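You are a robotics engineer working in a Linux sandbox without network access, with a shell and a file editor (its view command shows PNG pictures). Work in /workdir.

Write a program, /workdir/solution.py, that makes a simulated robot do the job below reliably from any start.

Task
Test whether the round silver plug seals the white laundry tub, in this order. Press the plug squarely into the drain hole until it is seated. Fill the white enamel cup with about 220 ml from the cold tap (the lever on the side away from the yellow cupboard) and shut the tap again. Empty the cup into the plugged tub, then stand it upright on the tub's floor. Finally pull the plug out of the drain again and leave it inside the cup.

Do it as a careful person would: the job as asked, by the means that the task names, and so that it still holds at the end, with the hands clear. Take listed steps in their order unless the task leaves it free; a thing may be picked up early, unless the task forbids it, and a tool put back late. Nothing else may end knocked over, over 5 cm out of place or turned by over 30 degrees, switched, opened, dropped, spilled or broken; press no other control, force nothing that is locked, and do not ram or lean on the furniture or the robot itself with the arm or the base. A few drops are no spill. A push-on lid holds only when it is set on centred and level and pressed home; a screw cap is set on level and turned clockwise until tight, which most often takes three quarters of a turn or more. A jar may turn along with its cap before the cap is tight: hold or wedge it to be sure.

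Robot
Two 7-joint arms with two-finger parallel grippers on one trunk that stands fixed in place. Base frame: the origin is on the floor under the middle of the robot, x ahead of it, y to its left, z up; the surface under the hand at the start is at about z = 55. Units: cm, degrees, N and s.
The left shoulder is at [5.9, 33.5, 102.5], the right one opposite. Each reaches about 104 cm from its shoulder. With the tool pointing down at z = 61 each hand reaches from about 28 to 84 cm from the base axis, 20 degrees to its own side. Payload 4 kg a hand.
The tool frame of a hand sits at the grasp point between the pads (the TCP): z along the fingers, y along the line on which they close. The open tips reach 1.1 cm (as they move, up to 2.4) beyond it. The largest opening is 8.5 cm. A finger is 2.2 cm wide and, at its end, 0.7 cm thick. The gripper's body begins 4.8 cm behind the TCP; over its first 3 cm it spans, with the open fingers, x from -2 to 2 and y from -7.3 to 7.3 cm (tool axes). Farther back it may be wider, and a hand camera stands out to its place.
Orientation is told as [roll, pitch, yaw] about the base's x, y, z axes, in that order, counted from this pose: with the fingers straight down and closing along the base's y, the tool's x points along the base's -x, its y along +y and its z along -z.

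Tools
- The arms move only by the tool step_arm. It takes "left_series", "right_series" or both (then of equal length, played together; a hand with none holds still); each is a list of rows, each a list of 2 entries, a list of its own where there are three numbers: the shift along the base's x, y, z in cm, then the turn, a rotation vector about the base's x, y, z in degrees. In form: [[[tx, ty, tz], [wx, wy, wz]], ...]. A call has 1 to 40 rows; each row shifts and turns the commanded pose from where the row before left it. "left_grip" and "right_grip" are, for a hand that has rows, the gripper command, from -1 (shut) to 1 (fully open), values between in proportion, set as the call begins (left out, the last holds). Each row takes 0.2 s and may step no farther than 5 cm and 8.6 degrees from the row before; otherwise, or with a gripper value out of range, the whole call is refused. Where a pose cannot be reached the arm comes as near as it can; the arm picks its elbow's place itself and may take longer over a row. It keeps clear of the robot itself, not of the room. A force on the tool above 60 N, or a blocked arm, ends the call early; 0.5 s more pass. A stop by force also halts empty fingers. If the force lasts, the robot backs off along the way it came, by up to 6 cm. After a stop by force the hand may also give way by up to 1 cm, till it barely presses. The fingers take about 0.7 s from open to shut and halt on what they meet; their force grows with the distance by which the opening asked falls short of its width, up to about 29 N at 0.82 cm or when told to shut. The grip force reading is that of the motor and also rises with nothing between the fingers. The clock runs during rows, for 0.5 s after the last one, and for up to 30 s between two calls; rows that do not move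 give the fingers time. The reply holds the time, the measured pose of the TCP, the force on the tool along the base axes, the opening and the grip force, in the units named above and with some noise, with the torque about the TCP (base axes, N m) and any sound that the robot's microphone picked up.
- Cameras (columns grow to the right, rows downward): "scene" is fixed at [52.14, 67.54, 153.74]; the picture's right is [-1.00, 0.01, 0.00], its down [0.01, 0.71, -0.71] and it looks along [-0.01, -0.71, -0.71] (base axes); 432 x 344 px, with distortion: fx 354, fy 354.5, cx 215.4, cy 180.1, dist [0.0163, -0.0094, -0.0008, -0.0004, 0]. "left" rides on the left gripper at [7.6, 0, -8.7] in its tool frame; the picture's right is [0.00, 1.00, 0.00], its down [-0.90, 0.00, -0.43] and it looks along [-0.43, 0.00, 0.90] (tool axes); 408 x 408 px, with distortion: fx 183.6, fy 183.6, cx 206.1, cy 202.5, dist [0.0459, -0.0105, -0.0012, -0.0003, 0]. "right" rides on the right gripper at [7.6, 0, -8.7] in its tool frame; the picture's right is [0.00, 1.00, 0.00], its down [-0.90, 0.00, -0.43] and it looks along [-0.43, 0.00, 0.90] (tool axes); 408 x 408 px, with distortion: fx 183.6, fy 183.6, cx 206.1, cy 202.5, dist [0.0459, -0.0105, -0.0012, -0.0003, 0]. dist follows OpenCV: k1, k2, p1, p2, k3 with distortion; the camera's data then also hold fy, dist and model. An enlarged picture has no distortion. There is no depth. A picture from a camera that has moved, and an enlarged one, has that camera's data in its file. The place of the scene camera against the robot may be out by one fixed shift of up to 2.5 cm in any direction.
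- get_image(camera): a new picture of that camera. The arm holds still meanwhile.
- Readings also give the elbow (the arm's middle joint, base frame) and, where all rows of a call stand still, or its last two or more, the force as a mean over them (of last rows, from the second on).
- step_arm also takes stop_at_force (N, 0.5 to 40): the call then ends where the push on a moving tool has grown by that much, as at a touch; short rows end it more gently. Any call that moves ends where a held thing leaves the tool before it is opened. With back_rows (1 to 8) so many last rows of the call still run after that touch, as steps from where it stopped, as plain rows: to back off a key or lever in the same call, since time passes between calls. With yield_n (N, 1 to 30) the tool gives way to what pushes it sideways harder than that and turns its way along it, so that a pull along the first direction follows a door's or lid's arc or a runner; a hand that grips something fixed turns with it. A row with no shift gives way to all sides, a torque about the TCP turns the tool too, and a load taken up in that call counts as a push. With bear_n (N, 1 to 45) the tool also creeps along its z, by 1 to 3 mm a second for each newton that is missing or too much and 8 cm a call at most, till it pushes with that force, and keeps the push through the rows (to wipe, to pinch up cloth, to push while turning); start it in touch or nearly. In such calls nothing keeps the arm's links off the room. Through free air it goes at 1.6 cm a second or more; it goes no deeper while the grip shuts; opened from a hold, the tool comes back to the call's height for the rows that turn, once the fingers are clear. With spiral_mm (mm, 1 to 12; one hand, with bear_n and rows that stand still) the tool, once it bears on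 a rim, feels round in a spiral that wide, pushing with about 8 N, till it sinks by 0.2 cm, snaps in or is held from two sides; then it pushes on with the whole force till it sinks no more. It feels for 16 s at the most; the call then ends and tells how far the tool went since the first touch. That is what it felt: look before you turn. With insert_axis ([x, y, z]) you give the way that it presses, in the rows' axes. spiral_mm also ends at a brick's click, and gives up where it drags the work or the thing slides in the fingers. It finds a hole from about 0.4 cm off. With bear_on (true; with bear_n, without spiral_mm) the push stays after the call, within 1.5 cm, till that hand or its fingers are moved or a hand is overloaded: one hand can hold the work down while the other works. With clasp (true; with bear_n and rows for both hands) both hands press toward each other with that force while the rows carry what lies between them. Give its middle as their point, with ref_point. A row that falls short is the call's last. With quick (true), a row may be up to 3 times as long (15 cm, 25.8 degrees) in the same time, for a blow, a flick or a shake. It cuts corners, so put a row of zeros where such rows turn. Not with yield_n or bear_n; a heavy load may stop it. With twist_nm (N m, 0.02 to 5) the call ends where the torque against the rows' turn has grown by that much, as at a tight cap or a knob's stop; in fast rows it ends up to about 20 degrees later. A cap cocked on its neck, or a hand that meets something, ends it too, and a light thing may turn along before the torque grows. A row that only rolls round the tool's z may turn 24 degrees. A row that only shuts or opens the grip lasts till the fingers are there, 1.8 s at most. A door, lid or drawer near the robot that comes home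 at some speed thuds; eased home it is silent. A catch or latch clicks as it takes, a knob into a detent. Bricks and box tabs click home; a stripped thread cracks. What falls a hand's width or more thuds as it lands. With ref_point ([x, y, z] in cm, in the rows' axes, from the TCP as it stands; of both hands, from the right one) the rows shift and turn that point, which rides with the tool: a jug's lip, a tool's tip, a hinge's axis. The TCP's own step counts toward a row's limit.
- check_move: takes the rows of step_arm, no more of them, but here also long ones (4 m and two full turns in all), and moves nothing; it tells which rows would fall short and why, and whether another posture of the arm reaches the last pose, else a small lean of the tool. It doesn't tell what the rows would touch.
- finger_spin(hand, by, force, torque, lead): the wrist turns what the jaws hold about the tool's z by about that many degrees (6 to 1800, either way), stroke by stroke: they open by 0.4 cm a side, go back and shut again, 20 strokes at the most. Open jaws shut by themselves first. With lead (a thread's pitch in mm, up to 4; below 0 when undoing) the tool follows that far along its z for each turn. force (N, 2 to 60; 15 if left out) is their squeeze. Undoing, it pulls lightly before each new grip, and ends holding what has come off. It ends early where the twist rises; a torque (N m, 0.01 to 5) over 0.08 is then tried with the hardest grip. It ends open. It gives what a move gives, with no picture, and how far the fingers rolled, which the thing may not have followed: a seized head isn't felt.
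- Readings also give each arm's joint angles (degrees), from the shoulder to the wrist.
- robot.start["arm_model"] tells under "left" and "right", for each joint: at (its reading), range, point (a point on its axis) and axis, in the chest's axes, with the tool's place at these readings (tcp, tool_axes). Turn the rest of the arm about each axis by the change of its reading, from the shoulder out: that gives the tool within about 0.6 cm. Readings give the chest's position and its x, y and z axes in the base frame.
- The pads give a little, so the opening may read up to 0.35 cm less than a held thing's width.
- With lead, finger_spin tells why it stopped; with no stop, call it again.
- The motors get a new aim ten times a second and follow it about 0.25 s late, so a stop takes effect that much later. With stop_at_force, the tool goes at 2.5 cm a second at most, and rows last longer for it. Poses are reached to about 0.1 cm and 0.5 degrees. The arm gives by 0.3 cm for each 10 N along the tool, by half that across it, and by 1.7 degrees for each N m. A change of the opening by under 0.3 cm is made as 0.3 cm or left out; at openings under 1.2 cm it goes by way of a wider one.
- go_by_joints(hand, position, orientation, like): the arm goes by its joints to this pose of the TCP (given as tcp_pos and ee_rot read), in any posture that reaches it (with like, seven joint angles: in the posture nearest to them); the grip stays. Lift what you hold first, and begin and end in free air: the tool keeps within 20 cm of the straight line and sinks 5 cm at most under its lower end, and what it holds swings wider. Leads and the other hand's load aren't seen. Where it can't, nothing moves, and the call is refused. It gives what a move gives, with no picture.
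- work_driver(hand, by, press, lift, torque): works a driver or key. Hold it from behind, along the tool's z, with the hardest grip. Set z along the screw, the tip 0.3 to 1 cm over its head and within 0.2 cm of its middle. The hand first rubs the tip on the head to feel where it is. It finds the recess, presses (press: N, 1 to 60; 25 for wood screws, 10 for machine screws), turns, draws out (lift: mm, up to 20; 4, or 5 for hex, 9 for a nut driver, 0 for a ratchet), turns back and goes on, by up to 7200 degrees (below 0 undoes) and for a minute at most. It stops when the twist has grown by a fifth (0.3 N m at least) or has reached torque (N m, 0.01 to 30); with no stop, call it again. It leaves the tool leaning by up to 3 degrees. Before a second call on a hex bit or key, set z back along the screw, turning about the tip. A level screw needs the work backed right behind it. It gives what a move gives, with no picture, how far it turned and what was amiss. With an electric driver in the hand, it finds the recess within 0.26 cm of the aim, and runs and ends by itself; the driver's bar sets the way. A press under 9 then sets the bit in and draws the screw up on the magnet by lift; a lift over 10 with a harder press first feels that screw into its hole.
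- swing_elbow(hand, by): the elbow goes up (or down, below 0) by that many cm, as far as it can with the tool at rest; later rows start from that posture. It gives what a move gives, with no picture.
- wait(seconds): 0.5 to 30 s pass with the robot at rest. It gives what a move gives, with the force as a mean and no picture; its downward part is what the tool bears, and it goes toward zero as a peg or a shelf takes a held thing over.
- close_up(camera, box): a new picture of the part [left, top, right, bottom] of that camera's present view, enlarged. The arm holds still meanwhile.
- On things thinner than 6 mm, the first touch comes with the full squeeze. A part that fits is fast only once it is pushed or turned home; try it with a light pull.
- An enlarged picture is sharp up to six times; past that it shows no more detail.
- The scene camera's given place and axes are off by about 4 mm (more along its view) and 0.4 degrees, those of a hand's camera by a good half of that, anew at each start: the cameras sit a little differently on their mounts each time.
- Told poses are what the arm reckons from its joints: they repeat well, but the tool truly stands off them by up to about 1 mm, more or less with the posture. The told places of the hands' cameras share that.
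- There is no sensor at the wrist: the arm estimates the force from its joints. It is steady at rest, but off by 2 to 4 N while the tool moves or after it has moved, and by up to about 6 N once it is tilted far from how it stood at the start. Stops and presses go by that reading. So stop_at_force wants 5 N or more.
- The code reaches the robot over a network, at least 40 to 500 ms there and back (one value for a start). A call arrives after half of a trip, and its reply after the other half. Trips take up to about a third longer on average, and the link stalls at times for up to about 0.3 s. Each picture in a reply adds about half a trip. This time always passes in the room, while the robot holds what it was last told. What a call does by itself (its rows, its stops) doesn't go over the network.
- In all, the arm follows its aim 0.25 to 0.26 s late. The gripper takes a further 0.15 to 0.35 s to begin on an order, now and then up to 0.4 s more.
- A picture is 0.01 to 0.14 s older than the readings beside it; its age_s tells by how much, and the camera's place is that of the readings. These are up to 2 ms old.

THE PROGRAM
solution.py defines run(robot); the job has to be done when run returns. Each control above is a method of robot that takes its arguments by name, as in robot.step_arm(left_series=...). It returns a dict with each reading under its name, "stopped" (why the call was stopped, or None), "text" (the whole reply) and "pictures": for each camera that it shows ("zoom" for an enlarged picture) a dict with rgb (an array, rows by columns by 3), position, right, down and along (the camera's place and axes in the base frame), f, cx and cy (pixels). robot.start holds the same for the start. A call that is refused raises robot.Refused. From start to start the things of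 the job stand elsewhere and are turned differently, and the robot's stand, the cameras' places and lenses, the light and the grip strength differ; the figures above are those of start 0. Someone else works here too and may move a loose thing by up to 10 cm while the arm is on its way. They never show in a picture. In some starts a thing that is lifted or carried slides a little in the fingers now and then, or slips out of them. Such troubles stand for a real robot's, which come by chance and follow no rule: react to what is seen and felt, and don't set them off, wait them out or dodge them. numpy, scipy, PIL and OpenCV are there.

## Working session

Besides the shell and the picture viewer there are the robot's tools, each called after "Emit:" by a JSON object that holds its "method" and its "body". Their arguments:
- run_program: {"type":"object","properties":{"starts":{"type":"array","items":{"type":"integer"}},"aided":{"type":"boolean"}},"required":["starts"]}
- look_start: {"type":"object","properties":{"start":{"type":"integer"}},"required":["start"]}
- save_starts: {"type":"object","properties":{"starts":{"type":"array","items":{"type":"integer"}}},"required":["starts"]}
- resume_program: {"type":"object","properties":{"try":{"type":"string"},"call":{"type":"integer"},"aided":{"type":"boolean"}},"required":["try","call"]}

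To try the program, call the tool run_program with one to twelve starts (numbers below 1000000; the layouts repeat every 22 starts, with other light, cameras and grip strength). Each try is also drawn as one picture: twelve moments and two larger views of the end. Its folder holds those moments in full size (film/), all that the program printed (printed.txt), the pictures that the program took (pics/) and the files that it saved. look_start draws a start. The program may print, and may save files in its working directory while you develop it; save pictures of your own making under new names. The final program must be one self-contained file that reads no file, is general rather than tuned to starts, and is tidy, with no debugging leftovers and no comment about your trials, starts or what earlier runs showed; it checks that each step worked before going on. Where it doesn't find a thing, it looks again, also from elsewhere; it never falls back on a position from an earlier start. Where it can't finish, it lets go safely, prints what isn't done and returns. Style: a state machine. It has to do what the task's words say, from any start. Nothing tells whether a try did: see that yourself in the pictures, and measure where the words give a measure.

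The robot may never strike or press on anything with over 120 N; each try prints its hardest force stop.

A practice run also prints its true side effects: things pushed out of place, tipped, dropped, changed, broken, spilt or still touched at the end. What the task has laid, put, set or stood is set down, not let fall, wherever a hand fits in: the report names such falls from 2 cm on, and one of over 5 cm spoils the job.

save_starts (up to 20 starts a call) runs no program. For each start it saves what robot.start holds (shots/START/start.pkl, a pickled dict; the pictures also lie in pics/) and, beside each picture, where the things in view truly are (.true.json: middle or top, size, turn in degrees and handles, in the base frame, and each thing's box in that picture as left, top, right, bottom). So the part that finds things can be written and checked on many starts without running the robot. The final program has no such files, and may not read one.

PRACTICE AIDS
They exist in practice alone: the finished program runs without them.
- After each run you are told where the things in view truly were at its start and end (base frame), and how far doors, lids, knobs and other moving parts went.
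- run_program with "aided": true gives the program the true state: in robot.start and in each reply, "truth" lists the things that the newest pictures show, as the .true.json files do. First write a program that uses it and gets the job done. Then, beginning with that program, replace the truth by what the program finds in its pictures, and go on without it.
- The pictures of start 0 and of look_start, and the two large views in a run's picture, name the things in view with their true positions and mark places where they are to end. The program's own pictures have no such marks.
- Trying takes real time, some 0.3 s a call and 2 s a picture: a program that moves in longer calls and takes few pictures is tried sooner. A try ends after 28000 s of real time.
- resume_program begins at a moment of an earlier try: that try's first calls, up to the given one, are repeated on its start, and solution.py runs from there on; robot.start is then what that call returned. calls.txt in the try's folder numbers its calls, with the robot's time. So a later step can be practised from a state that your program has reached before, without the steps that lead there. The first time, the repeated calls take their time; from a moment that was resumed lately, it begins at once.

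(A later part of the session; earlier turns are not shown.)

```bash
cd /workdir && cat src/d_see.py
```

```text
# ---------------------------------------------------------------- seeing

def dashes(corners, spacing):
    """An outline: short dashes (n, 2, 3) along the line through these corners."""
    corners = np.asarray(corners, float)
    length = np.r_[0, np.cumsum(np.linalg.norm(np.diff(corners, axis=0), axis=1))]
    at = np.arange(spacing / 2, length[-1], spacing)[:, None] + [0, 0.01]
    return np.stack([np.interp(at, length, corners[:, axis]) for axis in range(3)], -1)


def hoop(radius, height, count=30):
    """The outline of a level circle."""
    return radius * bearing(np.arange(count)[:, None] * 360.0 / count + [0, 0.5]) + height * UP


def oblong(front, back, half, height, spacing):
    corners = (back, -half), (back, half), (front, half), (front, -half), (back, -half)
    return dashes([(x, y, height) for x, y in corners], spacing)


class Round:
    """A round thing: its circles as (radius, height), and the least score at which it counts as seen."""

    def __init__(self, name, circles, least, navy=False):
        self.name, self.least, self.navy = name, least, navy
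        self.outline = np.array([hoop(*circle) for circle in circles])
        self.radius, self.height = np.max(circles, 0)

    def score(self, picture, feet, axes, cm, near):
        """How well it shows at each of these places. A navy bead lies between its first two circles."""
        outlines = np.einsum("nij,cmkj->ncmki", axes, self.outline) + feet[:, None, None, None]
        circles = picture.match(outlines, cm, near).mean(2)
        if self.navy:
            return (circles.mean(1) + picture.navy(outlines[:, :2, :, 0].mean(1), cm, near).mean(1)) / 2
        return (2 * circles.mean(1) + circles.min(1)) / 3


FLANGE = Round("drain", [(FLANGE_R, 0.0)], 0.3)
PLUG = Round("plug", [(PLUG_R, 0.3), (2.72, 0.62), (0.95, 2.3)], 0.24)
BEAD = [(BEAD_R - 0.18, CUP_HEIGHT - 0.15), (BEAD_R + 0.09, CUP_HEIGHT - 0.05)]
CUP = Round("cup", BEAD, 0.35, navy=True)
HELD_CUP = Round("cup", BEAD + [(3.7, CUP_BOTTOM), (4.0, 0.2)], 0.25, navy=True)
HANDLE_LINE = dashes([(4.7, 0, 7.2), (5.5, 0, 7.25), (6.4, 0, 6.8), (7.05, 0, 6.0), (7.1, 0, 5.1)], 0.15)[:, 0]
TUB_OUTLINE = np.vstack([oblong(-27.7, 32.0, 28.0, DECK, 6), oblong(-26.8, 20.2, 27.1, DECK, 6),
                         oblong(-25.2, 18.7, 25.7, FLOOR, 12), hoop(FLANGE_R, FLOOR, 12)])


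class Picture:
    """A picture with its camera placed in a frame."""

    def __init__(self, data, frame):
        self.data, self.rgb = data, data["rgb"].astype(np.float32)
        self.position = frame.from_base(np.array(data["position"], float))
        self.axes = np.array([data["right"], data["down"], data["along"]], float) @ frame.axes
        self.light = cv2.GaussianBlur(np.sqrt(self.rgb.mean(2) + 5), (0, 0), 0.9)
        self.edges, self.smeared = self.thin_edges(), {}

    def thin_edges(self):
        """The edges, without those of soft shadows, as complex numbers of twice their angle."""
        gx, gy = (np.int16(100 * cv2.Sobel(self.light, cv2.CV_32F, *order)) for order in ((1, 0), (0, 1)))
        slope = np.hypot(gx, gy)
        grain = np.median(slope) + 8
        thin = cv2.Canny(gx, gy, 2 * grain, 3.5 * grain, L2gradient=True) > 0
        sharp = slope > 1.25 * np.minimum(cv2.GaussianBlur(slope, (0, 0), 2.5), 12 * grain)
        return (thin & sharp) * np.exp(2j * np.arctan2(gy, gx))

    def pixels(self, points):
        seen = (points - self.position) @ self.axes.T
        depth = np.maximum(seen[..., 2], 1e-3)
        x, y = np.clip(seen[..., 0] / depth, -1.8, 1.8), np.clip(seen[..., 1] / depth, -1.8, 1.8)
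        if "dist" in self.data:
            k1, k2, p1, p2, k3 = self.data["dist"]
            square = x * x + y * y
            scale = 1 + square * (k1 + square * (k2 + square * k3))
            x, y = (x * scale + 2 * p1 * x * y + p2 * (square + 2 * x * x),
                    y * scale + p1 * (square + 2 * y * y) + 2 * p2 * x * y)
        return np.stack([self.data["f"] * x + self.data["cx"], self.data.get("fy", self.data["f"]) * y + self.data["cy"]], -1)

    def sample(self, image, points):
        """Values of a one-channel image of this picture where these points show."""
        pixels = self.pixels(points)
        return ndimage.map_coordinates(image, [pixels[..., 1], pixels[..., 0]], order=1)

    def size(self, cm, near):
        """The size in pixels, at least about one, of a length at the point `near`."""
        return max(0.8, round(4 * cm * self.data["f"] / np.linalg.norm(near - self.position)) / 4)

    def match(self, outlines, cm, near):
        """For each dash of these outlines: up to 1 where an edge runs along it, within about `cm`."""
        blur = self.size(cm, near)
        if ("edges", blur) not in self.smeared:
            field = ndimage.gaussian_filter(self.edges, blur) * blur * 2.5
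            self.smeared["edges", blur] = field / np.maximum(np.abs(field), 1)
        pixels = self.pixels(outlines)
        way = (pixels[..., 1, :] - pixels[..., 0, :]) @ [1, 1j]
        found = ndimage.map_coordinates(self.smeared["edges", blur], [pixels[..., 0, 1], pixels[..., 0, 0]], order=1)
        return -(found * way.conj() / (way + 1e-12)).real

    def navy(self, points, cm, near):
        """For each point: about 1 where it lies within `cm` of a thin navy line."""
        blur = self.size(cm, near)
        if ("navy", blur) not in self.smeared:
            green, blue = (cv2.GaussianBlur(self.rgb[..., k], (0, 0), 0.7) + 15 for k in (1, 2))
            tint = np.log(blue / green)
            line = np.clip((tint - np.median(tint) - 0.02) / 0.08, 0, 1)
            self.smeared["navy", blur] = cv2.GaussianBlur(line, (0, 0), blur) * np.hypot(1, 2.5 * blur / self.size(0.3, near))
        return np.minimum(self.sample(self.smeared["navy", blur], points), 1.5)


def search(score, middle, reach, step, finest, count):
    """The values round `middle` at which `score(values, cm)` peaks, with their scores, the best
    first: a grid with this step for each value, then finer and finer grids round its peaks."""
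    def grid(reach, step):
        ticks = [np.arange(-round(r / s), round(r / s) + 1) * s for r, s in zip(reach, step)]
        return np.stack(np.meshgrid(*ticks, indexing="ij"), -1)

    step = np.array(step, float)
    values = middle + grid(reach, step)
    flat = values.reshape(-1, len(step))
    scores = [score(part, max(0.6 * step[0], finest)) for part in np.array_split(flat, len(flat) // 2000 + 1)]
    scores = np.concatenate(scores).reshape(values.shape[:-1])
    peaks = np.flatnonzero(scores >= ndimage.maximum_filter(scores, 3))
    found = []
    for best in flat[peaks[np.argsort(-scores.flat[peaks])[:count]]]:
        for size in 0.6 ** np.arange(1, 3 + np.log(finest / step[0]) / np.log(0.6)):
            tried = best + grid(step * size, step * size).reshape(-1, len(step))
            best = tried[score(tried, max(0.6 * size * step[0], finest)).argmax()]
        found.append((best, score(best[None], finest)[0]))
    return sorted(found, key=lambda pair: -pair[1])


def spun(points, angles):
    """Points (m, k, 3) turned about z by each of these angles."""
    return np.einsum("nij,mkj->nmki", turn(angles[:, None] * UP), points)


def tub_in(pictures, middle, reach, step):
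    """The tub's x, y and angle in the pictures' frame, and its score."""
    def score(values, cm):
        outlines = spun(TUB_OUTLINE, values[:, 2]) + level(values)[:, None, None]
        return sum(picture.match(outlines, cm, level(middle) + DECK * UP).mean(1) for picture in pictures)

    return search(score, middle, reach, (step, step, 2 * step), 0.25, 12)[0]


def standing(picture, thing, guess, reach):
    """Places within `reach` (x, y) of the guess where an upright thing may stand, with their scores."""
    def score(values, cm):
        return thing.score(picture, np.insert(values, 2, guess[2], 1), np.eye(3)[None], cm, guess)

    step = 0.2 if max(reach) < 4 else 0.4
    return [(np.append(place, guess[2]), quality) for place, quality in search(score, guess[:2], reach, (step, step), 0.04, 8)]


def spot(picture, thing, guess, reach=2.5):
    """The foot of an upright thing near the guess, or None."""
    foot, quality = standing(picture, thing, guess, (reach, reach))[0]
    return foot if quality > thing.least else None


def held_in(picture, thing, foot, axes, tcp, tool):
    """The foot, the axes and the score of a held thing. It is expected at `foot` with `axes`,
    but may have slid along the pads and turned between them."""
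    pads = tcp + 1.5 * tool[:, 2]

    def place(values):
        turned = turn(values[:, 3:] * tool[:, 1])
        return pads + values[:, :3] @ tool.T + turned @ (foot - pads), turned @ axes

    def score(values, cm):
        return thing.score(picture, *place(values), cm, pads) - np.linalg.norm(values / [60, 60, 60, 700], axis=1)

    best, quality = search(score, np.zeros(4), (1.8, 0.3, 1.8, 40), (0.3, 0.3, 0.3, 5), 0.05, 6)[0]
    return (*(part[0] for part in place(best[None])), quality)


def handle_in(picture, foot):
    """Which way the handle of the upright cup points, and by how much that beats any other way.
    The handle is a strip that differs from what lies beside it on both sides."""
    angles = np.arange(0.0, 360.0, 1.5)
    across = np.outer([-1.15, -0.85, -0.45, -0.15, 0.15, 0.45, 0.85, 1.15], [0, 1, 0])
    points = spun(HANDLE_LINE[:, None] + across, angles) + foot
    steps = np.abs(np.diff(picture.sample(picture.light, points), axis=-1))
    sides = np.tanh((steps[..., [1, 5]] - steps[..., [0, 6]] - steps[..., [2, 4]]) / 0.25 + 0.2)
    rays = points[..., [0, 7], :] - picture.position
    at_rim = picture.position + rays * (foot[2] + CUP_HEIGHT - picture.position[2]) / rays[..., 2:]
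    shown = np.linalg.norm(level(at_rim - foot), axis=-1) > BEAD_R + 0.3
    sides = (np.maximum(sides, 0) * shown).sum(1) / (shown.sum(1) + 4)
    scores = sides.min(1) + 0.3 * sides.max(1)
    best = angles[scores.argmax()]
    return best, scores.max() - scores[np.abs(wrapped(angles - best)) > 25].max()


def water_volume(picture, foot):
    """The ml in the upright cup, from the height of the water's blue-green edge on the far inner wall."""
    far = np.degrees(np.arctan2(*(foot - picture.position)[1::-1]))
    heights = np.arange(-0.3, CUP_HEIGHT - CUP_BOTTOM - 0.5, 0.05)
    wall = foot + BORE_R * bearing(far + np.arange(-50, 51, 2.0)) + (CUP_BOTTOM + heights)[:, None, None] * UP
    red, green, blue = np.moveaxis(picture.rgb + 3, -1, 0)
    tint = np.median(picture.sample(np.log((green + blue) / (2 * red)), wall), 1)
    step = np.convolve(tint, np.r_[-np.ones(6), 0, np.ones(6)] / 6, "valid")
    if step.max() < 0.03:
        return 0.0
    return max(0.0, np.pi * BORE_R ** 2 * heights[6 + step.argmax()])
```

```bash
cd /workdir && cat src/e_job.py
```

```text
# ---------------------------------------------------------------- the job

GUARD = 10              # N at which a hand stops on its way in to a thing
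ATTEMPTS = 7            # setbacks that one state may have
# Where things may stand: the middle, the reach in x and y, and the distance, slant and spread of a view.
FLOOR_AREA = np.array([-3.0, 0.0, FLOOR]), (19, 22), ((48, 60), (0, 14), 12)
DECK_AREAS = [(np.array([26.0, y, DECK]), (6, 14), ((28, 42), (10, 35), 10)) for y in (14, -14)]
STEPS = [("plug the drain", ("find_tub", "survey", "place_plug", "press_plug")),
         ("fill the cup", ("place_cup", "fill_cup")),
         ("empty the cup and stand it up", ("empty_cup",)),
         ("leave the plug in the cup", ("stow_plug",)),
         ("draw the hands back", ("clear_hands",))]


def apart(a, b):
    return float(np.linalg.norm(level(a - b)))


def around(foot, radius, height, axes=np.eye(3)):
    return foot + np.vstack([ring(radius, 12), ring(radius, 12) + height * UP]) @ axes.T


def tilt(axes):
    return float(np.degrees(np.arccos(np.clip(axes[2, 2], -1, 1))))


class Hold:
    """A thing in a hand: its foot and axes in the tool's frame, and the key poses since the grasp."""

    def __init__(self, hand, thing, opening, grasp):
        self.hand, self.thing, self.opening, self.trail = hand, thing, opening, [grasp]
        self.foot, self.axes = np.zeros(3), np.eye(3)

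    def note(self, body, foot, axes):
        tool = body.axes(self.hand)
        self.foot, self.axes = (foot - body.tcp(self.hand)) @ tool, tool.T @ axes

    def place(self, body):
        tool = body.axes(self.hand)
        return body.tcp(self.hand) + tool @ self.foot, tool @ self.axes


class Job:
    """The state machine: each state is a method that does one step, checks it and names the next."""

    def __init__(self, robot):
        self.body = Body(robot)
        self.rng = self.body.rng
        self.overview = robot.start["pictures"]
        self.plug = self.cup = None     # where their feet stand, while that is known
        self.handle = 0.0               # which way the cup's handle points
        self.plug_height = DECK         # how high the plug was last
        self.hold = None
        self.reaching = None            # a hand whose fingers are among the things

    # ---- looking

    def plug_balls(self):
        return [] if self.plug is None else [plug_shape(self.plug), balls([self.plug + 1.7 * UP], 1.2)]

    def cup_balls(self):
        return [] if self.cup is None else [cup_shape(self.cup, self.handle)]

    def things(self):
        return self.plug_balls() + self.cup_balls()

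    def take_view(self, target, distance, slant, spread):
        options = view_options(self.rng, target, Room(self.body.frame), distance, slant, spread)
        return self.body.engage(options, self.things())[0]

    def close_look(self, hand, thing, guess):
        return self.body.picture(hand, around(guess, thing.radius + 3.5, thing.height))

    def see(self, hand, thing, guess):
        return spot(self.close_look(hand, thing, guess), thing, guess)

    def seek(self, thing, area):
        """Looks over an area from a new place, then closely at what is most like the thing."""
        middle, reach, view = area
        hand = self.take_view(middle, *view)
        corners = middle + [(x * (reach[0] + 5), y * (reach[1] + 5), z) for x in (-1, 1) for y in (-1, 1) for z in (0, thing.height)]
        guesses = []
        for guess, _ in standing(self.body.picture(hand, corners), thing, middle, reach):
            if len(guesses) < 3 and all(apart(guess, earlier) > 2.5 for earlier in guesses):
                guesses.append(guess)
                picture = self.close_look(hand, thing, guess)
                foot = spot(picture, thing, guess)
                if foot is not None:
                    return foot, picture
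        return None, None

    def find_cup(self):
        for _ in range(4):
            foot, picture = self.seek(CUP, FLOOR_AREA)
            if foot is not None:
                self.cup, (self.handle, margin) = foot, handle_in(picture, foot)
                if margin > 0.2:
                    return
        if self.cup is None:
            raise Setback("no upright cup is to be seen")

    def find_plug(self):
        areas = DECK_AREAS + [FLOOR_AREA] if self.plug_height > RIM else [FLOOR_AREA] + DECK_AREAS
        for area in areas[:1] + areas:
            self.plug = self.seek(PLUG, area)[0]
            if self.plug is not None:
                return
        raise Setback("no upright plug is to be seen")

    def locate(self):
        if self.cup is None:
            self.find_cup()
        if self.plug is None:
            self.find_plug()
        self.plug_height = self.plug[2]

    def plug_aim(self, hand):
        """Looks at the plug on the way in; gives the shift from where it was believed to be."""
        believed, self.plug = self.plug, self.see(hand, PLUG, self.plug)
        if self.plug is None or apart(self.plug, believed) > 1.3:
            raise Setback("the plug is not where it was")
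        return self.plug - believed

    def cup_aim(self, hand):
        believed, self.cup = self.cup, self.see(hand, CUP, self.cup)
        if self.cup is None or apart(self.cup, believed) > 1.3:
            self.cup = None
            raise Setback("the cup is not where it was")
        return self.cup - believed

    def see_held(self):
        """Finds how the held thing sits in the fingers now; gives the picture."""
        body, hold = self.body, self.hold
        foot, axes = hold.place(body)
        picture = body.picture(hold.hand, around(foot - 2 * axes[:, 2], hold.thing.radius + 2.5, hold.thing.height + 2, axes))
        foot, axes, quality = held_in(picture, hold.thing, foot, axes, body.tcp(hold.hand), body.axes(hold.hand))
        if quality > 0.7 * hold.thing.least:
            hold.note(body, foot, axes)
        return picture

    # ---- handling

    def take(self, hand, keys, thing, foot, widths):
        """Goes in through these keys, the last being the grasp, and shuts the fingers on the thing."""
        body = self.body
        self.reaching, opening = hand, body.width(hand)
        body.follow(hand, keys, cm=0.5, stop_at_force=GUARD)
        body.grip(hand, 0)
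        if not widths[0] < body.width(hand) < widths[1]:
            body.grip(hand, opening)
            raise Setback(f"the fingers missed the {thing.name}")
        self.hold = Hold(hand, thing, opening, keys[-1])
        self.hold.note(body, foot, np.eye(3))

    def take_plug(self, hand, grasp):
        foot, self.plug = self.plug, None
        self.take(hand, [backed(grasp, 5), grasp], PLUG, foot, (1.6, 2.4))

    def take_cup(self, hand, keys):
        foot, self.cup = self.cup, None
        self.take(hand, keys, HELD_CUP, foot, (0.45, 1.5))
        self.see_held()
        seen, axes = self.hold.place(self.body)
        if apart(seen, foot) > 1.5 or tilt(axes) > 15:
            raise Setback("the cup sits badly in the fingers")

    def carry(self, keys, **pace):
        hold = self.hold
        for key in np.atleast_2d(keys):
            self.body.follow(hold.hand, [hold.trail[-1], key], **pace)
            hold.trail.append(key)

    def centre_over(self, goal):
        """Shifts the held thing level till it hangs over the goal; gives the gap under it."""
        foot, axes = self.hold.place(self.body)
        self.carry(shifted(self.hold.trail[-1], level(goal - foot)), cm=1.0)
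        return foot[2] - self.hold.thing.radius * np.sin(np.radians(tilt(axes))) - goal[2]

    def lower(self, depth):
        """Lowers the held thing till it touches, by `depth` at most; gives how far it went."""
        body, hand = self.body, self.hold.hand
        top = body.tcp(hand)[2]
        body.nudge(hand, -depth * UP, cm=0.3, stop_at_force=6)
        return top - body.tcp(hand)[2]

    def let_go(self, opening=None):
        hold, self.hold = self.hold, None
        self.body.grip(hold.hand, opening or hold.opening)

    def set_down(self, goal, keys):
        """Stands the held thing on the goal, lets go and leaves through these keys, the first being
        where the hand was expected to be. Gives where the thing is seen then, or None."""
        hand, thing = self.hold.hand, self.hold.thing
        gap = self.centre_over(goal)
        if self.lower(gap + 1.5) < gap - 1.5:
            raise Setback(f"something is in the way under the {thing.name}")
        self.let_go()
        self.body.nudge(hand, 0.4 * UP)
        self.body.follow(hand, shifted(keys, self.body.tcp(hand) - keys[0, :3]), cm=1.2)
        self.reaching = None
        return self.see(hand, PLUG if thing is PLUG else CUP, goal)

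    def move_plug(self, goals, leans):
        body = self.body
        hand, keys = body.engage(plug_options(self.rng, self.plug, goals, leans), self.cup_balls(), self.plug_balls())
        goal = landing(self.plug, keys[1], keys[7])
        keys[1:4, :3] += self.plug_aim(hand)
        self.take_plug(hand, keys[1])
        self.carry(keys[2:4], cm=0.7)
        self.carry(keys[4:7])
        self.plug_height = goal[2]
        picture = self.see_held()
        drain = spot(picture, FLANGE, DRAIN, 0.6) if apart(goal, DRAIN) < 0.5 else None
        self.plug = self.set_down(goal if drain is None else drain, keys[7:])

    def move_cup(self, goals, dislike=0):
        options = carry_options(self.rng, self.cup, self.handle, goals, dislike)
        hand, keys = self.body.engage(options, self.plug_balls(), self.cup_balls())
        goal = landing(self.cup, keys[2], keys[6])
        keys[1:4, :3] += self.cup_aim(hand)
        self.take_cup(hand, keys[1:3])
        self.carry(keys[3:6], cm=1.2)
        self.see_held()
        self.handle += keys[6, 3] - keys[2, 3]
        self.cup = self.set_down(goal, keys[6:])

    def standing_room(self):
        shoulders = [arm.points[1] for arm in self.body.arms.values()]
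        return standing_room(self.rng, min(shoulders, key=lambda shoulder: apart(shoulder, DRAIN)))

    def plug_offset(self, hand):
        """How far the plug lies off the middle of the drain, both seen in one picture."""
        picture = self.close_look(hand, FLANGE, DRAIN)
        self.plug, drain = spot(picture, PLUG, DRAIN), spot(picture, FLANGE, DRAIN, 1.0)
        return np.inf if self.plug is None else apart(self.plug, DRAIN if drain is None else drain)

    # ---- the tap

    def swing_lever(self, hand, angle):
        """Turns the gripped lever about its pivot, toward the front where the angle is positive."""
        count = int(abs(angle) / 2.5) + 1
        rotvec = np.array([0, -angle / count, 0])
        path = [turn(rotvec * k) @ (self.body.tcp(hand) - LEVER_PIVOT) for k in range(count + 1)]
        self.body.step(hand, np.diff(path, axis=0), np.tile(rotvec, (count, 1)))

    def grip_lever(self, hand):
        """Shuts the fingers on the lever and moves over till it lies midway between them."""
        body = self.body
        body.grip(hand, 0)
        for _ in range(3):
            push = body.force(hand) @ body.axes(hand)[:, 1]
            if abs(push) < 8:
                break
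            body.nudge(hand, body.axes(hand)[:, 1] * (0.015 * push + np.sign(push) * max(body.width(hand) - 1.5, 0) / 2))
        if not 1.0 < body.width(hand) < 2.0:
            raise Setback("the fingers missed the cold lever")

    def gauge(self, watcher):
        """The ml in the cup, which has to stand under the spout."""
        picture = self.body.picture(watcher, around(self.cup, 6.0, CUP_HEIGHT))
        self.cup = spot(picture, CUP, self.cup, 1.5)
        if self.cup is None or apart(self.cup, FILL_SPOT) > 1.7:
            self.cup = None
            raise Setback("the cup is not under the spout", "place_cup")
        return water_volume(picture, self.cup)

    def draw_water(self, hand, watcher, volume):
        """Runs a thin stream till the cup is nearly full enough, and shuts the tap."""
        body = self.body
        opened, since, pause, rate = LEVER_ANGLE, body.clock(), 7.0 if volume < 100 else 2.0, 3.0
        try:
            self.swing_lever(hand, opened)
            while volume + 2.2 * rate < WANTED_ML:
                body.wait(pause)
                before, volume = volume, self.gauge(watcher)
                span, since = body.clock() - since, body.clock()
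                rate += ((volume - before) / span - rate) * min(span / 6, 1)
                change = 0.7 if rate < 1.5 else -0.7 if rate > 5.5 else 0
                if opened + change > 13:
                    raise Setback("no water arrives in the cup")
                if change:
                    opened += change
                    self.swing_lever(hand, change)
                pause = np.clip((WANTED_ML - volume) / max(rate, 3) * 0.6 - 1.5, 0.5, 8)
        finally:
            self.swing_lever(hand, -opened)
            body.bear(hand, [1, 0, 0], 16)

    def settled_volume(self, hand, watcher):
        """The ml in the cup once its level stands still."""
        for _ in range(3):
            volume = self.gauge(watcher)
            self.body.wait(4)
            if self.gauge(watcher) < volume + 4:
                return volume
            self.body.bear(hand, [1, 0, 0], 22)
        raise Setback("the tap keeps running")

    # ---- the states

    def find_tub(self):
        body = self.body
        pictures = [Picture(data, Frame()) for data in self.overview.values()]
        place, quality = tub_in(pictures, np.array([58.0, 0.0, 0.0]), (33, 60, 120), 3)
        if quality > 0.4:
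            body.set_frame(Frame(*place))
            return "survey"
        body.set_frame(Frame())
        for hand, side in zip(HANDS, (1, -1)):
            body.step(hand, np.tile([-0.2, -0.1 * side, 0.2], (10, 1)), np.tile([0, 0, -3 * side], (10, 1)), stop_at_force=GUARD)
        self.overview = {camera: body.call("get_image", camera=camera)["pictures"][camera] for camera in ("scene", *HANDS)}
        raise Setback("the tub is not to be seen")

    def survey(self):
        """Fixes the tub's frame by a look from above."""
        body = self.body
        hand = self.take_view(FLOOR_AREA[0], *FLOOR_AREA[2])
        pictures = [body.picture(hand, points) for points in (TUB_OUTLINE[:, 0], around(FLOOR_AREA[0], 32, 0))]
        pictures += [Picture(self.overview[camera], body.frame) for camera in HANDS]
        place, quality = tub_in(pictures, np.zeros(3), (2.5, 2.5, 5), 0.5)
        drain = self.see(hand, FLANGE, level(place) + FLOOR * UP)
        if quality < 0.5:
            raise Setback("the tub does not look as expected")
        origin = body.frame.to_base(place if drain is None else drain)
        body.set_frame(Frame(origin[0], origin[1], body.frame.angle + place[2]))
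        return "place_plug"

    def place_plug(self):
        self.locate()
        if apart(self.plug, DRAIN) < 0.8:
            return "press_plug"
        if apart(self.cup, DRAIN) < 8.9 or apart(self.cup + 6 * bearing(self.handle), DRAIN) < 6.2:
            self.move_cup(*self.standing_room())
            return "place_plug"
        try:
            self.move_plug(DRAIN, (0, 52))
        except NoWay:
            if self.plug[2] > RIM:
                self.move_plug(scatter(self.rng, [25, 14, DECK], [27, 20, DECK]) * [1, np.sign(self.plug[1]), 1], (30, 85))
            else:
                self.move_cup(*self.standing_room())
        return "place_plug"

    def press_plug(self):
        body = self.body
        self.locate()
        hand, keys = body.engage(press_options(self.rng, self.plug), self.cup_balls(), self.plug_balls())
        believed = self.plug
        if self.plug_offset(hand) > 0.5:
            if self.plug is not None and apart(self.plug, DRAIN) < 0.8:
                self.move_plug(DRAIN, (0, 30))
            return "place_plug"
        keys[1, :3] += self.plug - believed
        self.reaching, self.plug = hand, None
        body.follow(hand, shifted(keys[1], 1.2 * UP), cm=0.5, stop_at_force=GUARD)
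        touched = body.nudge(hand, -2.2 * UP, cm=0.3, stop_at_force=6)
        if not touched or abs(body.tcp(hand)[2] - keys[1, 2]) > 0.6:
            raise Setback("the knob of the plug was not felt at its height", "place_plug")
        pressed = body.bear(hand, -UP, 35, yield_n=5)
        body.nudge(hand, 3 * UP)
        body.follow(hand, keys[0])
        self.reaching = None
        if self.plug_offset(hand) > 0.6 or pressed < 28:
            raise Setback("the plug is not seated", "place_plug")
        return "place_cup"

    def place_cup(self):
        self.locate()
        if apart(self.cup, FILL_SPOT) < 1.0:
            return "fill_cup"
        self.move_cup(FILL_SPOT)
        return "place_cup"

    def fill_cup(self):
        body = self.body
        self.locate()
        if apart(self.cup, FILL_SPOT) > 1.7:
            return "place_cup"
        hand, keys = body.engage(lever_options(self.rng), self.things(), water=True)
        arm = body.arms[hand]
        gripping = arm.reach(body.posture(hand)[None], keys[1, :3], attitude(keys[1]), 10)[0]
        needed = np.vstack([arm.body(posture, LEVER_OPENING) for posture in (body.posture(hand), gripping)])
        options = view_options(self.rng, self.cup + CUP_HEIGHT * UP, Room(body.frame, [needed]), (22, 45), (30, 44), 4.5)
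        watcher = body.engage(options, self.things(), busy=(hand, needed), water=True)[0]
        volume = self.gauge(watcher)
        try:
            body.follow(hand, keys[1], cm=0.5, stop_at_force=GUARD)
            self.grip_lever(hand)
            while volume < WANTED_ML - 15:
                self.draw_water(hand, watcher, volume)
                volume = self.settled_volume(hand, watcher)
        finally:
            body.grip(hand, LEVER_OPENING)
            body.follow(hand, keys[0], cm=1.0)
        print(f"The cup holds about {volume:.0f} ml.")
        return "empty_cup"

    def empty_cup(self):
        body = self.body
        self.locate()
        options = pour_options(self.rng, self.cup, self.handle, *self.standing_room())
        hand, keys = body.engage(options, self.plug_balls(), self.cup_balls())
        goal = landing(self.cup, keys[2], keys[8])
        keys[1:4, :3] += self.cup_aim(hand)
        self.take_cup(hand, keys[1:3])
        self.carry(keys[3:5], cm=1.0, degrees=4.0)
        self.carry(keys[5], degrees=3.0)
        body.wait(2)
        self.see_held()
        tipped = tilt(self.hold.place(body)[1])
        self.carry(keys[6:8])
        self.see_held()
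        self.handle += keys[8, 3] - keys[2, 3]
        self.cup = self.set_down(goal, keys[8:])
        if tipped < 96:
            raise Setback("the cup was not tipped far enough to run empty")
        return "stow_plug"

    def stow_plug(self):
        body = self.body
        self.locate()
        if apart(self.plug, self.cup) < 1.2:
            return "clear_hands"
        try:
            hand, keys = body.engage(stow_options(self.rng, self.plug, self.cup), self.cup_balls(), self.plug_balls())
        except NoWay:
            self.move_cup(*self.standing_room())
            return "stow_plug"
        keys[1:3, :3] += self.plug_aim(hand)
        self.take_plug(hand, keys[1])
        self.carry(keys[2:4], cm=1.2)
        self.cup = spot(self.see_held(), CUP, self.cup)
        if self.cup is None:
            raise Setback("the cup is not where it was")
        gap = self.centre_over(self.cup + CUP_BOTTOM * UP)
        if self.lower(gap + 0.5) < gap - 3.5:
            raise Setback("the plug does not go down into the cup")
        self.let_go(3.0)
        body.nudge(hand, 12 * UP)
        self.reaching = None
        picture = self.close_look(hand, CUP, self.cup)
        self.cup = spot(picture, CUP, self.cup)
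        self.plug = None if self.cup is None else spot(picture, PLUG, self.cup + 0.35 * UP, 0.8)
        return "stow_plug"

    def clear_hands(self):
        for hand in HANDS:
            self.body.park(hand, self.things())
        return "done"

    def recover(self):
        """Puts back what a hand still holds, and takes that hand out from among the things."""
        body, hold = self.body, self.hold
        try:
            if hold and body.width(hold.hand) > 0.4 and len(hold.trail) > 1:
                body.follow(hold.hand, hold.trail[:0:-1], cm=1.2)
                self.lower(hold.trail[1][2] - hold.trail[0][2] + 1)
        finally:
            if hold:
                self.let_go()
            hand, self.reaching = self.reaching, None
            if hand:
                body.withdraw(hand)


def run(robot):
    job, state, visits, setbacks = Job(robot), "find_tub", Counter(), Counter()
    while state != "done" and setbacks[state] < ATTEMPTS and visits[state] < 3 * ATTEMPTS:
        visits[state] += 1
        try:
            state = getattr(job, state)()
        except Setback as setback:
            print(f"Setback in {state}: {setback}.")
            setbacks[state] += 1
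            state = setback.state or state
            with suppress(Setback):
                job.recover()
    if state == "done":
        print("Done: the plug lies in the cup, which stands upright in the tub.")
        return
    if state != "find_tub":
        with suppress(Setback):
            job.clear_hands()
    first = next(number for number, (_, states) in enumerate(STEPS) if state in states)
    print("Not done: " + "; ".join(step for step, _ in STEPS[first:]) + ".")
```

```bash
cd /workdir && cat dev.py build.py t5.py t8.py t9.py ds.py && cat e11.py && cat e8.py | head -80 && ls
```

```text
import sys,pickle,time; sys.path.insert(0,'/workdir')
import numpy as np, re
import sol
from sol import *
np.set_printoptions(precision=2,suppress=True,linewidth=200)
N=[0]; TRUTH={}; BODY=[None]; LOG=open('log.txt','w')
def log(*a): print(*a,file=LOG,flush=True)
def note(reply):
    for t in reply.get('truth',[]): TRUTH[t['name']]=dict(t,n=N[0])
_call=Body.call
def call(self,control,**a):
    BODY[0]=self
    if not N[0]: note(self.robot.start)
    r=_call(self,control,**a); N[0]+=1; note(r)
    if control not in('close_up','get_image'):
        e=[l for l in r['text'].split('\n') if not re.match(r'(left|right)_[a-z_ ]+: |chest|clock|(left|right) joints allow|.* times; it has',l)]
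        h=a.get('hand') or ('left' if 'left_series' in a else 'right' if 'right_series' in a else None)
        if h and control=='step_arm': log('   #%d t%.0f %s'%(N[0],r['clock'],h[0]),self.tcp(h),'F',self.force(h).round(1),'w',self.width(h),{k:v for k,v in a.items() if 'series' not in k and 'grip' not in k and 'axis' not in k} or '',(r['stopped'] or '')[:90],[x[:150] for x in e if x!=r['stopped']] or '')
        elif e or r['stopped']: log('   #%d'%N[0],control,r['stopped'],e)
    return r
Body.call=call
_engage=Body.engage
def engage(self,options,*a,**k):
    t=time.process_time()
    try: hand,keys=_engage(self,options,*a,**k)
    except NoWay: log('  NOWAY',sys._getframe(1).f_code.co_name); raise
    log('  engage',sys._getframe(1).f_code.co_name,hand,'#%d cpu %.1f'%(N[0],time.process_time()-t),'key',keys[min(1,len(keys)-1)],'q',self.posture(hand).round()); return hand,keys
Body.engage=engage
def true(name):
    fr=BODY[0].frame; key={'plug':'plug','cup':'mixing cup','drain':'laundry tub plug hole'}[name]; t=TRUTH.get(key)
    if not t: return None
    if name=='drain': return fr.from_base(np.array(t['top'])),0,0,t['n']
    p=fr.from_base(np.array(t['centre'])); hd=t['yaw']-fr.angle
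    if t['tilt']<8:
        if name=='cup': p=p-1.6*bearing(hd)
        p[2]=t['foot_top_z'][0]
    return p,hd,t['tilt'],t['n']
def keep(kind,pic,**k):
    b=BODY[0]
    pickle.dump(dict(kind=kind,data=pic.data,frame=(b.frame.origin[0],b.frame.origin[1],b.frame.angle),truth=dict(TRUTH),n=N[0],**k),open('%03d_%s.pkl'%(N[0],kind),'wb'))
_standing=sol.standing
def standing(picture,thing,guess,reach):
    r=_standing(picture,thing,guess,reach); t=true(thing.name); wide=max(reach)>4
    keep(('seek' if wide else 'spot')+thing.name,picture,guess=guess,reach=reach)
    log('  %s %s #%d'%('SEEK' if wide else 'spot',thing.name,N[0]),r[0][0],'q %.2f'%r[0][1],'OK' if r[0][1]>thing.least else 'no',*(('err',r[0][0]-t[0],'tilt',t[2],'' if t[3]==N[0] else 'old') if t else ()))
    return r
sol.standing=standing
_held=sol.held_in
def held_in(picture,thing,foot,axes,tcp,tool):
    f,a,q=_held(picture,thing,foot,axes,tcp,tool); t=true(thing.name)
    keep('held'+thing.name,picture,foot=foot,axes=axes,tcp=tcp,tool=tool)
    log('  held %s #%d'%(thing.name,N[0]),f,'slid',f-foot,'tilt %.0f (was %.0f) q %.2f'%(tilt(a),tilt(axes),q),*(('err',f-t[0],'true tilt',t[2]) if t else ()))
    return f,a,q
sol.held_in=held_in
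_handle=sol.handle_in
def handle_in(picture,foot):
    h,m=_handle(picture,foot); t=true('cup'); keep('handle',picture,foot=foot)
    log('  handle %.0f margin %.2f'%(h,m),'err %.0f'%wrapped(h-t[1]) if t else ''); return h,m
sol.handle_in=handle_in
_water=sol.water_volume
def water_volume(picture,foot):
    v=_water(picture,foot); log('  water %.0f t %.1f'%(v,BODY[0].clock()),'taps',[TRUTH[k]['now'] for k in('cold tap','hot tap','tap spout') if k in TRUTH]); return v
sol.water_volume=water_volume
_tub=sol.tub_in
def tub_in(pictures,*a):
    r=_tub(pictures,*a); log('  tub',r[0],'%.2f'%r[1]); return r
sol.tub_in=tub_in
_set=Body.set_frame
def set_frame(self,frame):
    _set(self,frame); BODY[0]=self
    if not N[0]: note(self.robot.start)
    h=TRUTH.get('laundry tub plug hole')
    if h and frame.origin.any(): log('  frame err',frame.from_base(np.array(h['top']))[:2],'%.2f'%wrapped(frame.angle-h['yaw']-90))
Body.set_frame=set_frame
def wrap(name):
    f=getattr(Job,name)
    def g(self,*a):
        log('STATE',name,'t%.0f #%d'%(self.body.clock(),N[0]))
        try: return f(self,*a)
        except Setback as e: log('SETBACK',name,e,'#%d'%N[0]); raise
    setattr(Job,name,g)
for _,states in STEPS:
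    for n in states: wrap(n)
wrap('recover')
import glob
src=''.join(open(f).read() for f in sorted(glob.glob('/workdir/src/[a-z]_*.py')))
open('/workdir/sol.py','w').write(src)
import sys,time
from sol import *
from tr import start
class Fake:
    class Refused(Exception): pass
def mk(s):
    d,T=start(s); r=Fake(); r.start=d; b=Body(r)
    h=T['laundry tub plug hole']; b.set_frame(Frame(h['top'][0],h['top'][1],h['yaw']+90))
    plug=b.frame.from_base(np.array(T['plug']['centre'])); plug[2]=DECK
    c=T['mixing cup']; hd=c['yaw']-b.frame.angle; cup=b.frame.from_base(np.array(c['centre']))-1.6*bearing(hd); cup[2]=FLOOR
    return b,plug,cup,hd
def test(b,name,opt,things,water=False):
    out=[]; t=time.time()
    for hand in HANDS:
        room=Room(b.frame,[*things,b.arms[other(hand)].body(b.rest_posture(other(hand)),4.)],water)
        c=screen(b.arms[hand],room,opt)
        w=best_ways(b.arms[hand],room,opt,b.rest_posture(hand),b.rng)
        k=opt.keys[w[0][1],min(1,opt.keys.shape[1]-1)] if w else None
        out.append('%s n=%d '%(hand[0],np.isfinite(c).sum())+('%.1f %s q%s'%(w[0][0],k[3:].round().astype(int).tolist(),w[0][2].round().astype(int).tolist()) if w else '--'))
    print('  %-6s %.1fs'%(name,time.time()-t),' | '.join(out),flush=True)
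if __name__=='__main__':
  for s in map(int,sys.argv[1:]):
    b,plug,cup,hd=mk(s); print(s,plug.round(1),cup.round(1),hd,[b.rest_posture(h).round() for h in HANDS])
    test(b,'plug',plug_options(b.rng,plug,DRAIN),[cup_shape(cup,hd)])
    test(b,'press',press_options(b.rng,DRAIN),[cup_shape(cup,hd)])
    test(b,'carry',carry_options(b.rng,cup,hd,FILL_SPOT),[plug_shape(DRAIN)])
    test(b,'lever',lever_options(b.rng),[],True)
    test(b,'pour',pour_options(b.rng,FILL_SPOT,30),[plug_shape(DRAIN)])
    test(b,'stow',stow_options(b.rng,DRAIN,DRAIN+[-12,0,0]),[cup_shape(DRAIN+[-12,0,0],90)])
from t5 import *
def two(b,plug): return plug_options(b.rng,plug,scatter(b.rng, [25, 14, DECK], [27, 20, DECK]) * [1, np.sign(plug[1]), 1], (30, 85))
for s in map(int,sys.argv[1:]):
    b,plug,cup,hd=mk(s); print(s,plug.round(1))
    test(b,'direct',plug_options(b.rng,plug,DRAIN,(0,52)),[cup_shape(cup,hd)])
    test(b,'two',two(b,plug),[cup_shape(cup,hd)])
from t5 import *
np.set_printoptions(precision=2,suppress=True,linewidth=220)
b,plug,cup,hd=mk(20); room=Room(b.frame)
H=np.arange(-90,31,10); L=np.arange(30,96,10)
for width,depth,dz in((3.8,1.6,0),(3.0,1.6,0),(3.0,2.0,0),(3.0,1.6,-0.3)):
  print('width',width,'depth',depth,dz)
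  for lean in L:
    row=[]
    for h in H:
        g=backed(pose(plug+(KNOB_Z+dz)*UP,h,lean,180),depth)
        gap=room.gap(placed(hand_shape(width),g[None,:3],attitude(g)[None]),headroom=4)[0]
        row.append('%5.2f/%-2d'%(gap.min(),gap.argmin()%12 if gap.argmin()<24 else gap.argmin()))
    print(lean,*row)
print('  ',*['%5d   '%h for h in H])
print(hand_shape(3.0))
import glob,pickle,numpy as np,cv2
from sol import *
np.set_printoptions(precision=2,suppress=True,linewidth=200)
def load(f):
    d=pickle.load(open(f,'rb')); d['fr']=Frame(*d['frame']); d['pic']=Picture(d['data'],d['fr']); d['f']='/'.join(f.split('/')[-2:])[:-4]
    T=d['truth']; fr=d['fr']
    if 'plug' in T:
        t=T['plug']; p=fr.from_base(np.array(t['centre'])); d['plugc']=p.copy(); p[2]=t['foot_top_z'][0]; d['plug']=p
    if 'mixing cup' in T:
        t=T['mixing cup']; hd=t['yaw']-fr.angle; p=fr.from_base(np.array(t['centre']))-1.6*bearing(hd); p[2]=t['foot_top_z'][0]; d['cup']=p; d['handle']=hd
    return d
def samples(*kinds,pat='0*'):
    for k in kinds:
        for f in sorted(glob.glob(f'/workdir/runs/{pat}/*_{k}.pkl')): yield load(f)
from mont import mont
def draw(p,outs,k=1.0,name=''):
    im=cv2.resize(np.ascontiguousarray(p.data['rgb'][:,:,::-1]),None,fx=k,fy=k,interpolation=cv2.INTER_CUBIC)
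    for o,col in outs:
        pts=o[:,0] if o.ndim==3 else o
        for x,y in (p.pixels(pts)+0.5)*k-0.5: cv2.circle(im,(int(round(x)),int(round(y))),1,col,-1)
    cv2.putText(im,name,(3,14),0,0.45,(0,255,0),1); return im
exec(open('e10.py').read().split('for kw in')[0])
LINE=dashes([(4.7, 0, 7.2), (5.5, 0, 7.25), (6.4, 0, 6.8), (7.05, 0, 6.0), (7.1, 0, 5.1)], 0.15)
def handle3(picture, foot, half=0.65, cm=0.08, lo=0.75,hi=0.95,w=0.3):
    angles = np.arange(0.0, 360.0, 1.5)
    left,middle,right=(spun(LINE+[0,y,0],angles)+foot for y in (half,0,-half))
    rays=middle[:,:,0]-picture.position
    at_rim = picture.position + rays * (foot[2] + CUP_HEIGHT - picture.position[2]) / rays[..., 2:]
    shown = np.linalg.norm(level(at_rim - foot), axis=-1) > BEAD_R + 0.3
    light=picture.sample(picture.light,middle[:,:,0])
    white=np.clip((light/np.median(light)-lo)/(hi-lo),0,1)
    sides=np.array([(np.maximum(picture.match(s,cm,foot),0)*shown*white).sum(1)/(shown.sum(1)+4) for s in (left,right)])
    scores=sides.min(0)+w*sides.max(0)
    best = angles[scores.argmax()]
    return best, scores.max() - scores[np.abs(wrapped(angles - best)) > 25].max()
for kw in [dict(),dict(half=0.6),dict(half=0.7),dict(cm=0.12),dict(lo=0.85,hi=1),dict(w=0.6),dict(w=0)]:
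    r=np.array([(abs(wrapped(h-t)),m,k=='handle') for p,f,t,k,n in S for h,m in [handle3(p,f,**kw)]])
    for sel,name in((r[:,2]>0,'seek'),(r[:,2]==0,'near')):
        ok=r[sel,0]<12; m=r[sel,1]
        print(kw,name,'right %d/%d'%(ok.sum(),len(ok)),'margin pct',np.percentile(m[ok],[0,10,50]),'wrong margins',np.sort(m[~ok])[::-1][:4])
from ds import *
R={}
for d in samples('heldplug',pat='020*'):
    p=d['pic']; tool=d['tool']; exp=d['foot']; tp=d['plug']
    stow=exp[2]>63
    if stow: ref=spot(p,CUP,d['cup']); tref=d['cup']
    else: ref=tref=np.zeros(3)
    if ref is None: print('no cup'); continue
    out={}
    out['none']=exp
    f,q=standing(p,PLUG,exp,(0.6,0.6))[0]; out['2d']=f
    def score(v,cm): return PLUG.score(p,exp+v,np.eye(3)[None],cm,exp)-np.linalg.norm(v/[10,10,12],axis=1)-0.3*np.maximum(v[:,2],0)
    v,q3=search(score,np.array([0,0,-0.6]),(1.2,1.2,1.2),(0.2,0.2,0.3),0.05,6)[0]; out['3d']=exp+v
    s='%-24s %s '%(d['f'][4:],'stow' if stow else '    ')
    for k,f in out.items():
        e=((f-ref)-(tp-tref))[:2]; R.setdefault((k,stow),[]).append(np.linalg.norm(e)); s+='%s %.2f  '%(k,np.linalg.norm(e))
    print(s,'q %.2f q3 %.2f'%(q,q3),v)
for k in R: print(k,'rms %.2f max %.2f'%(np.sqrt(np.mean(np.square(R[k]))),max(R[k])))
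__pycache__
aided.py
build.py
dev.py
ds.py
e1.py
e10.py
e11.py
e12.py
e2.py
e3.py
e4.py
e5.py
e6.py
e7.py
e8.py
e9.py
grid.py
kin.py
lib0.py
m1.py
m2.py
m3.py
m4.py
mont.py
ortho.py
pics
pl.py
runs
shots
sol.py
solution.py
src
src_v1
src_v2
start0
t1.py
t2.py
t3.py
t4.py
t5.py
t6.py
t7.py
t8.py
t9.py
tab.py
tr.py
v
vk.py
vp.py
```

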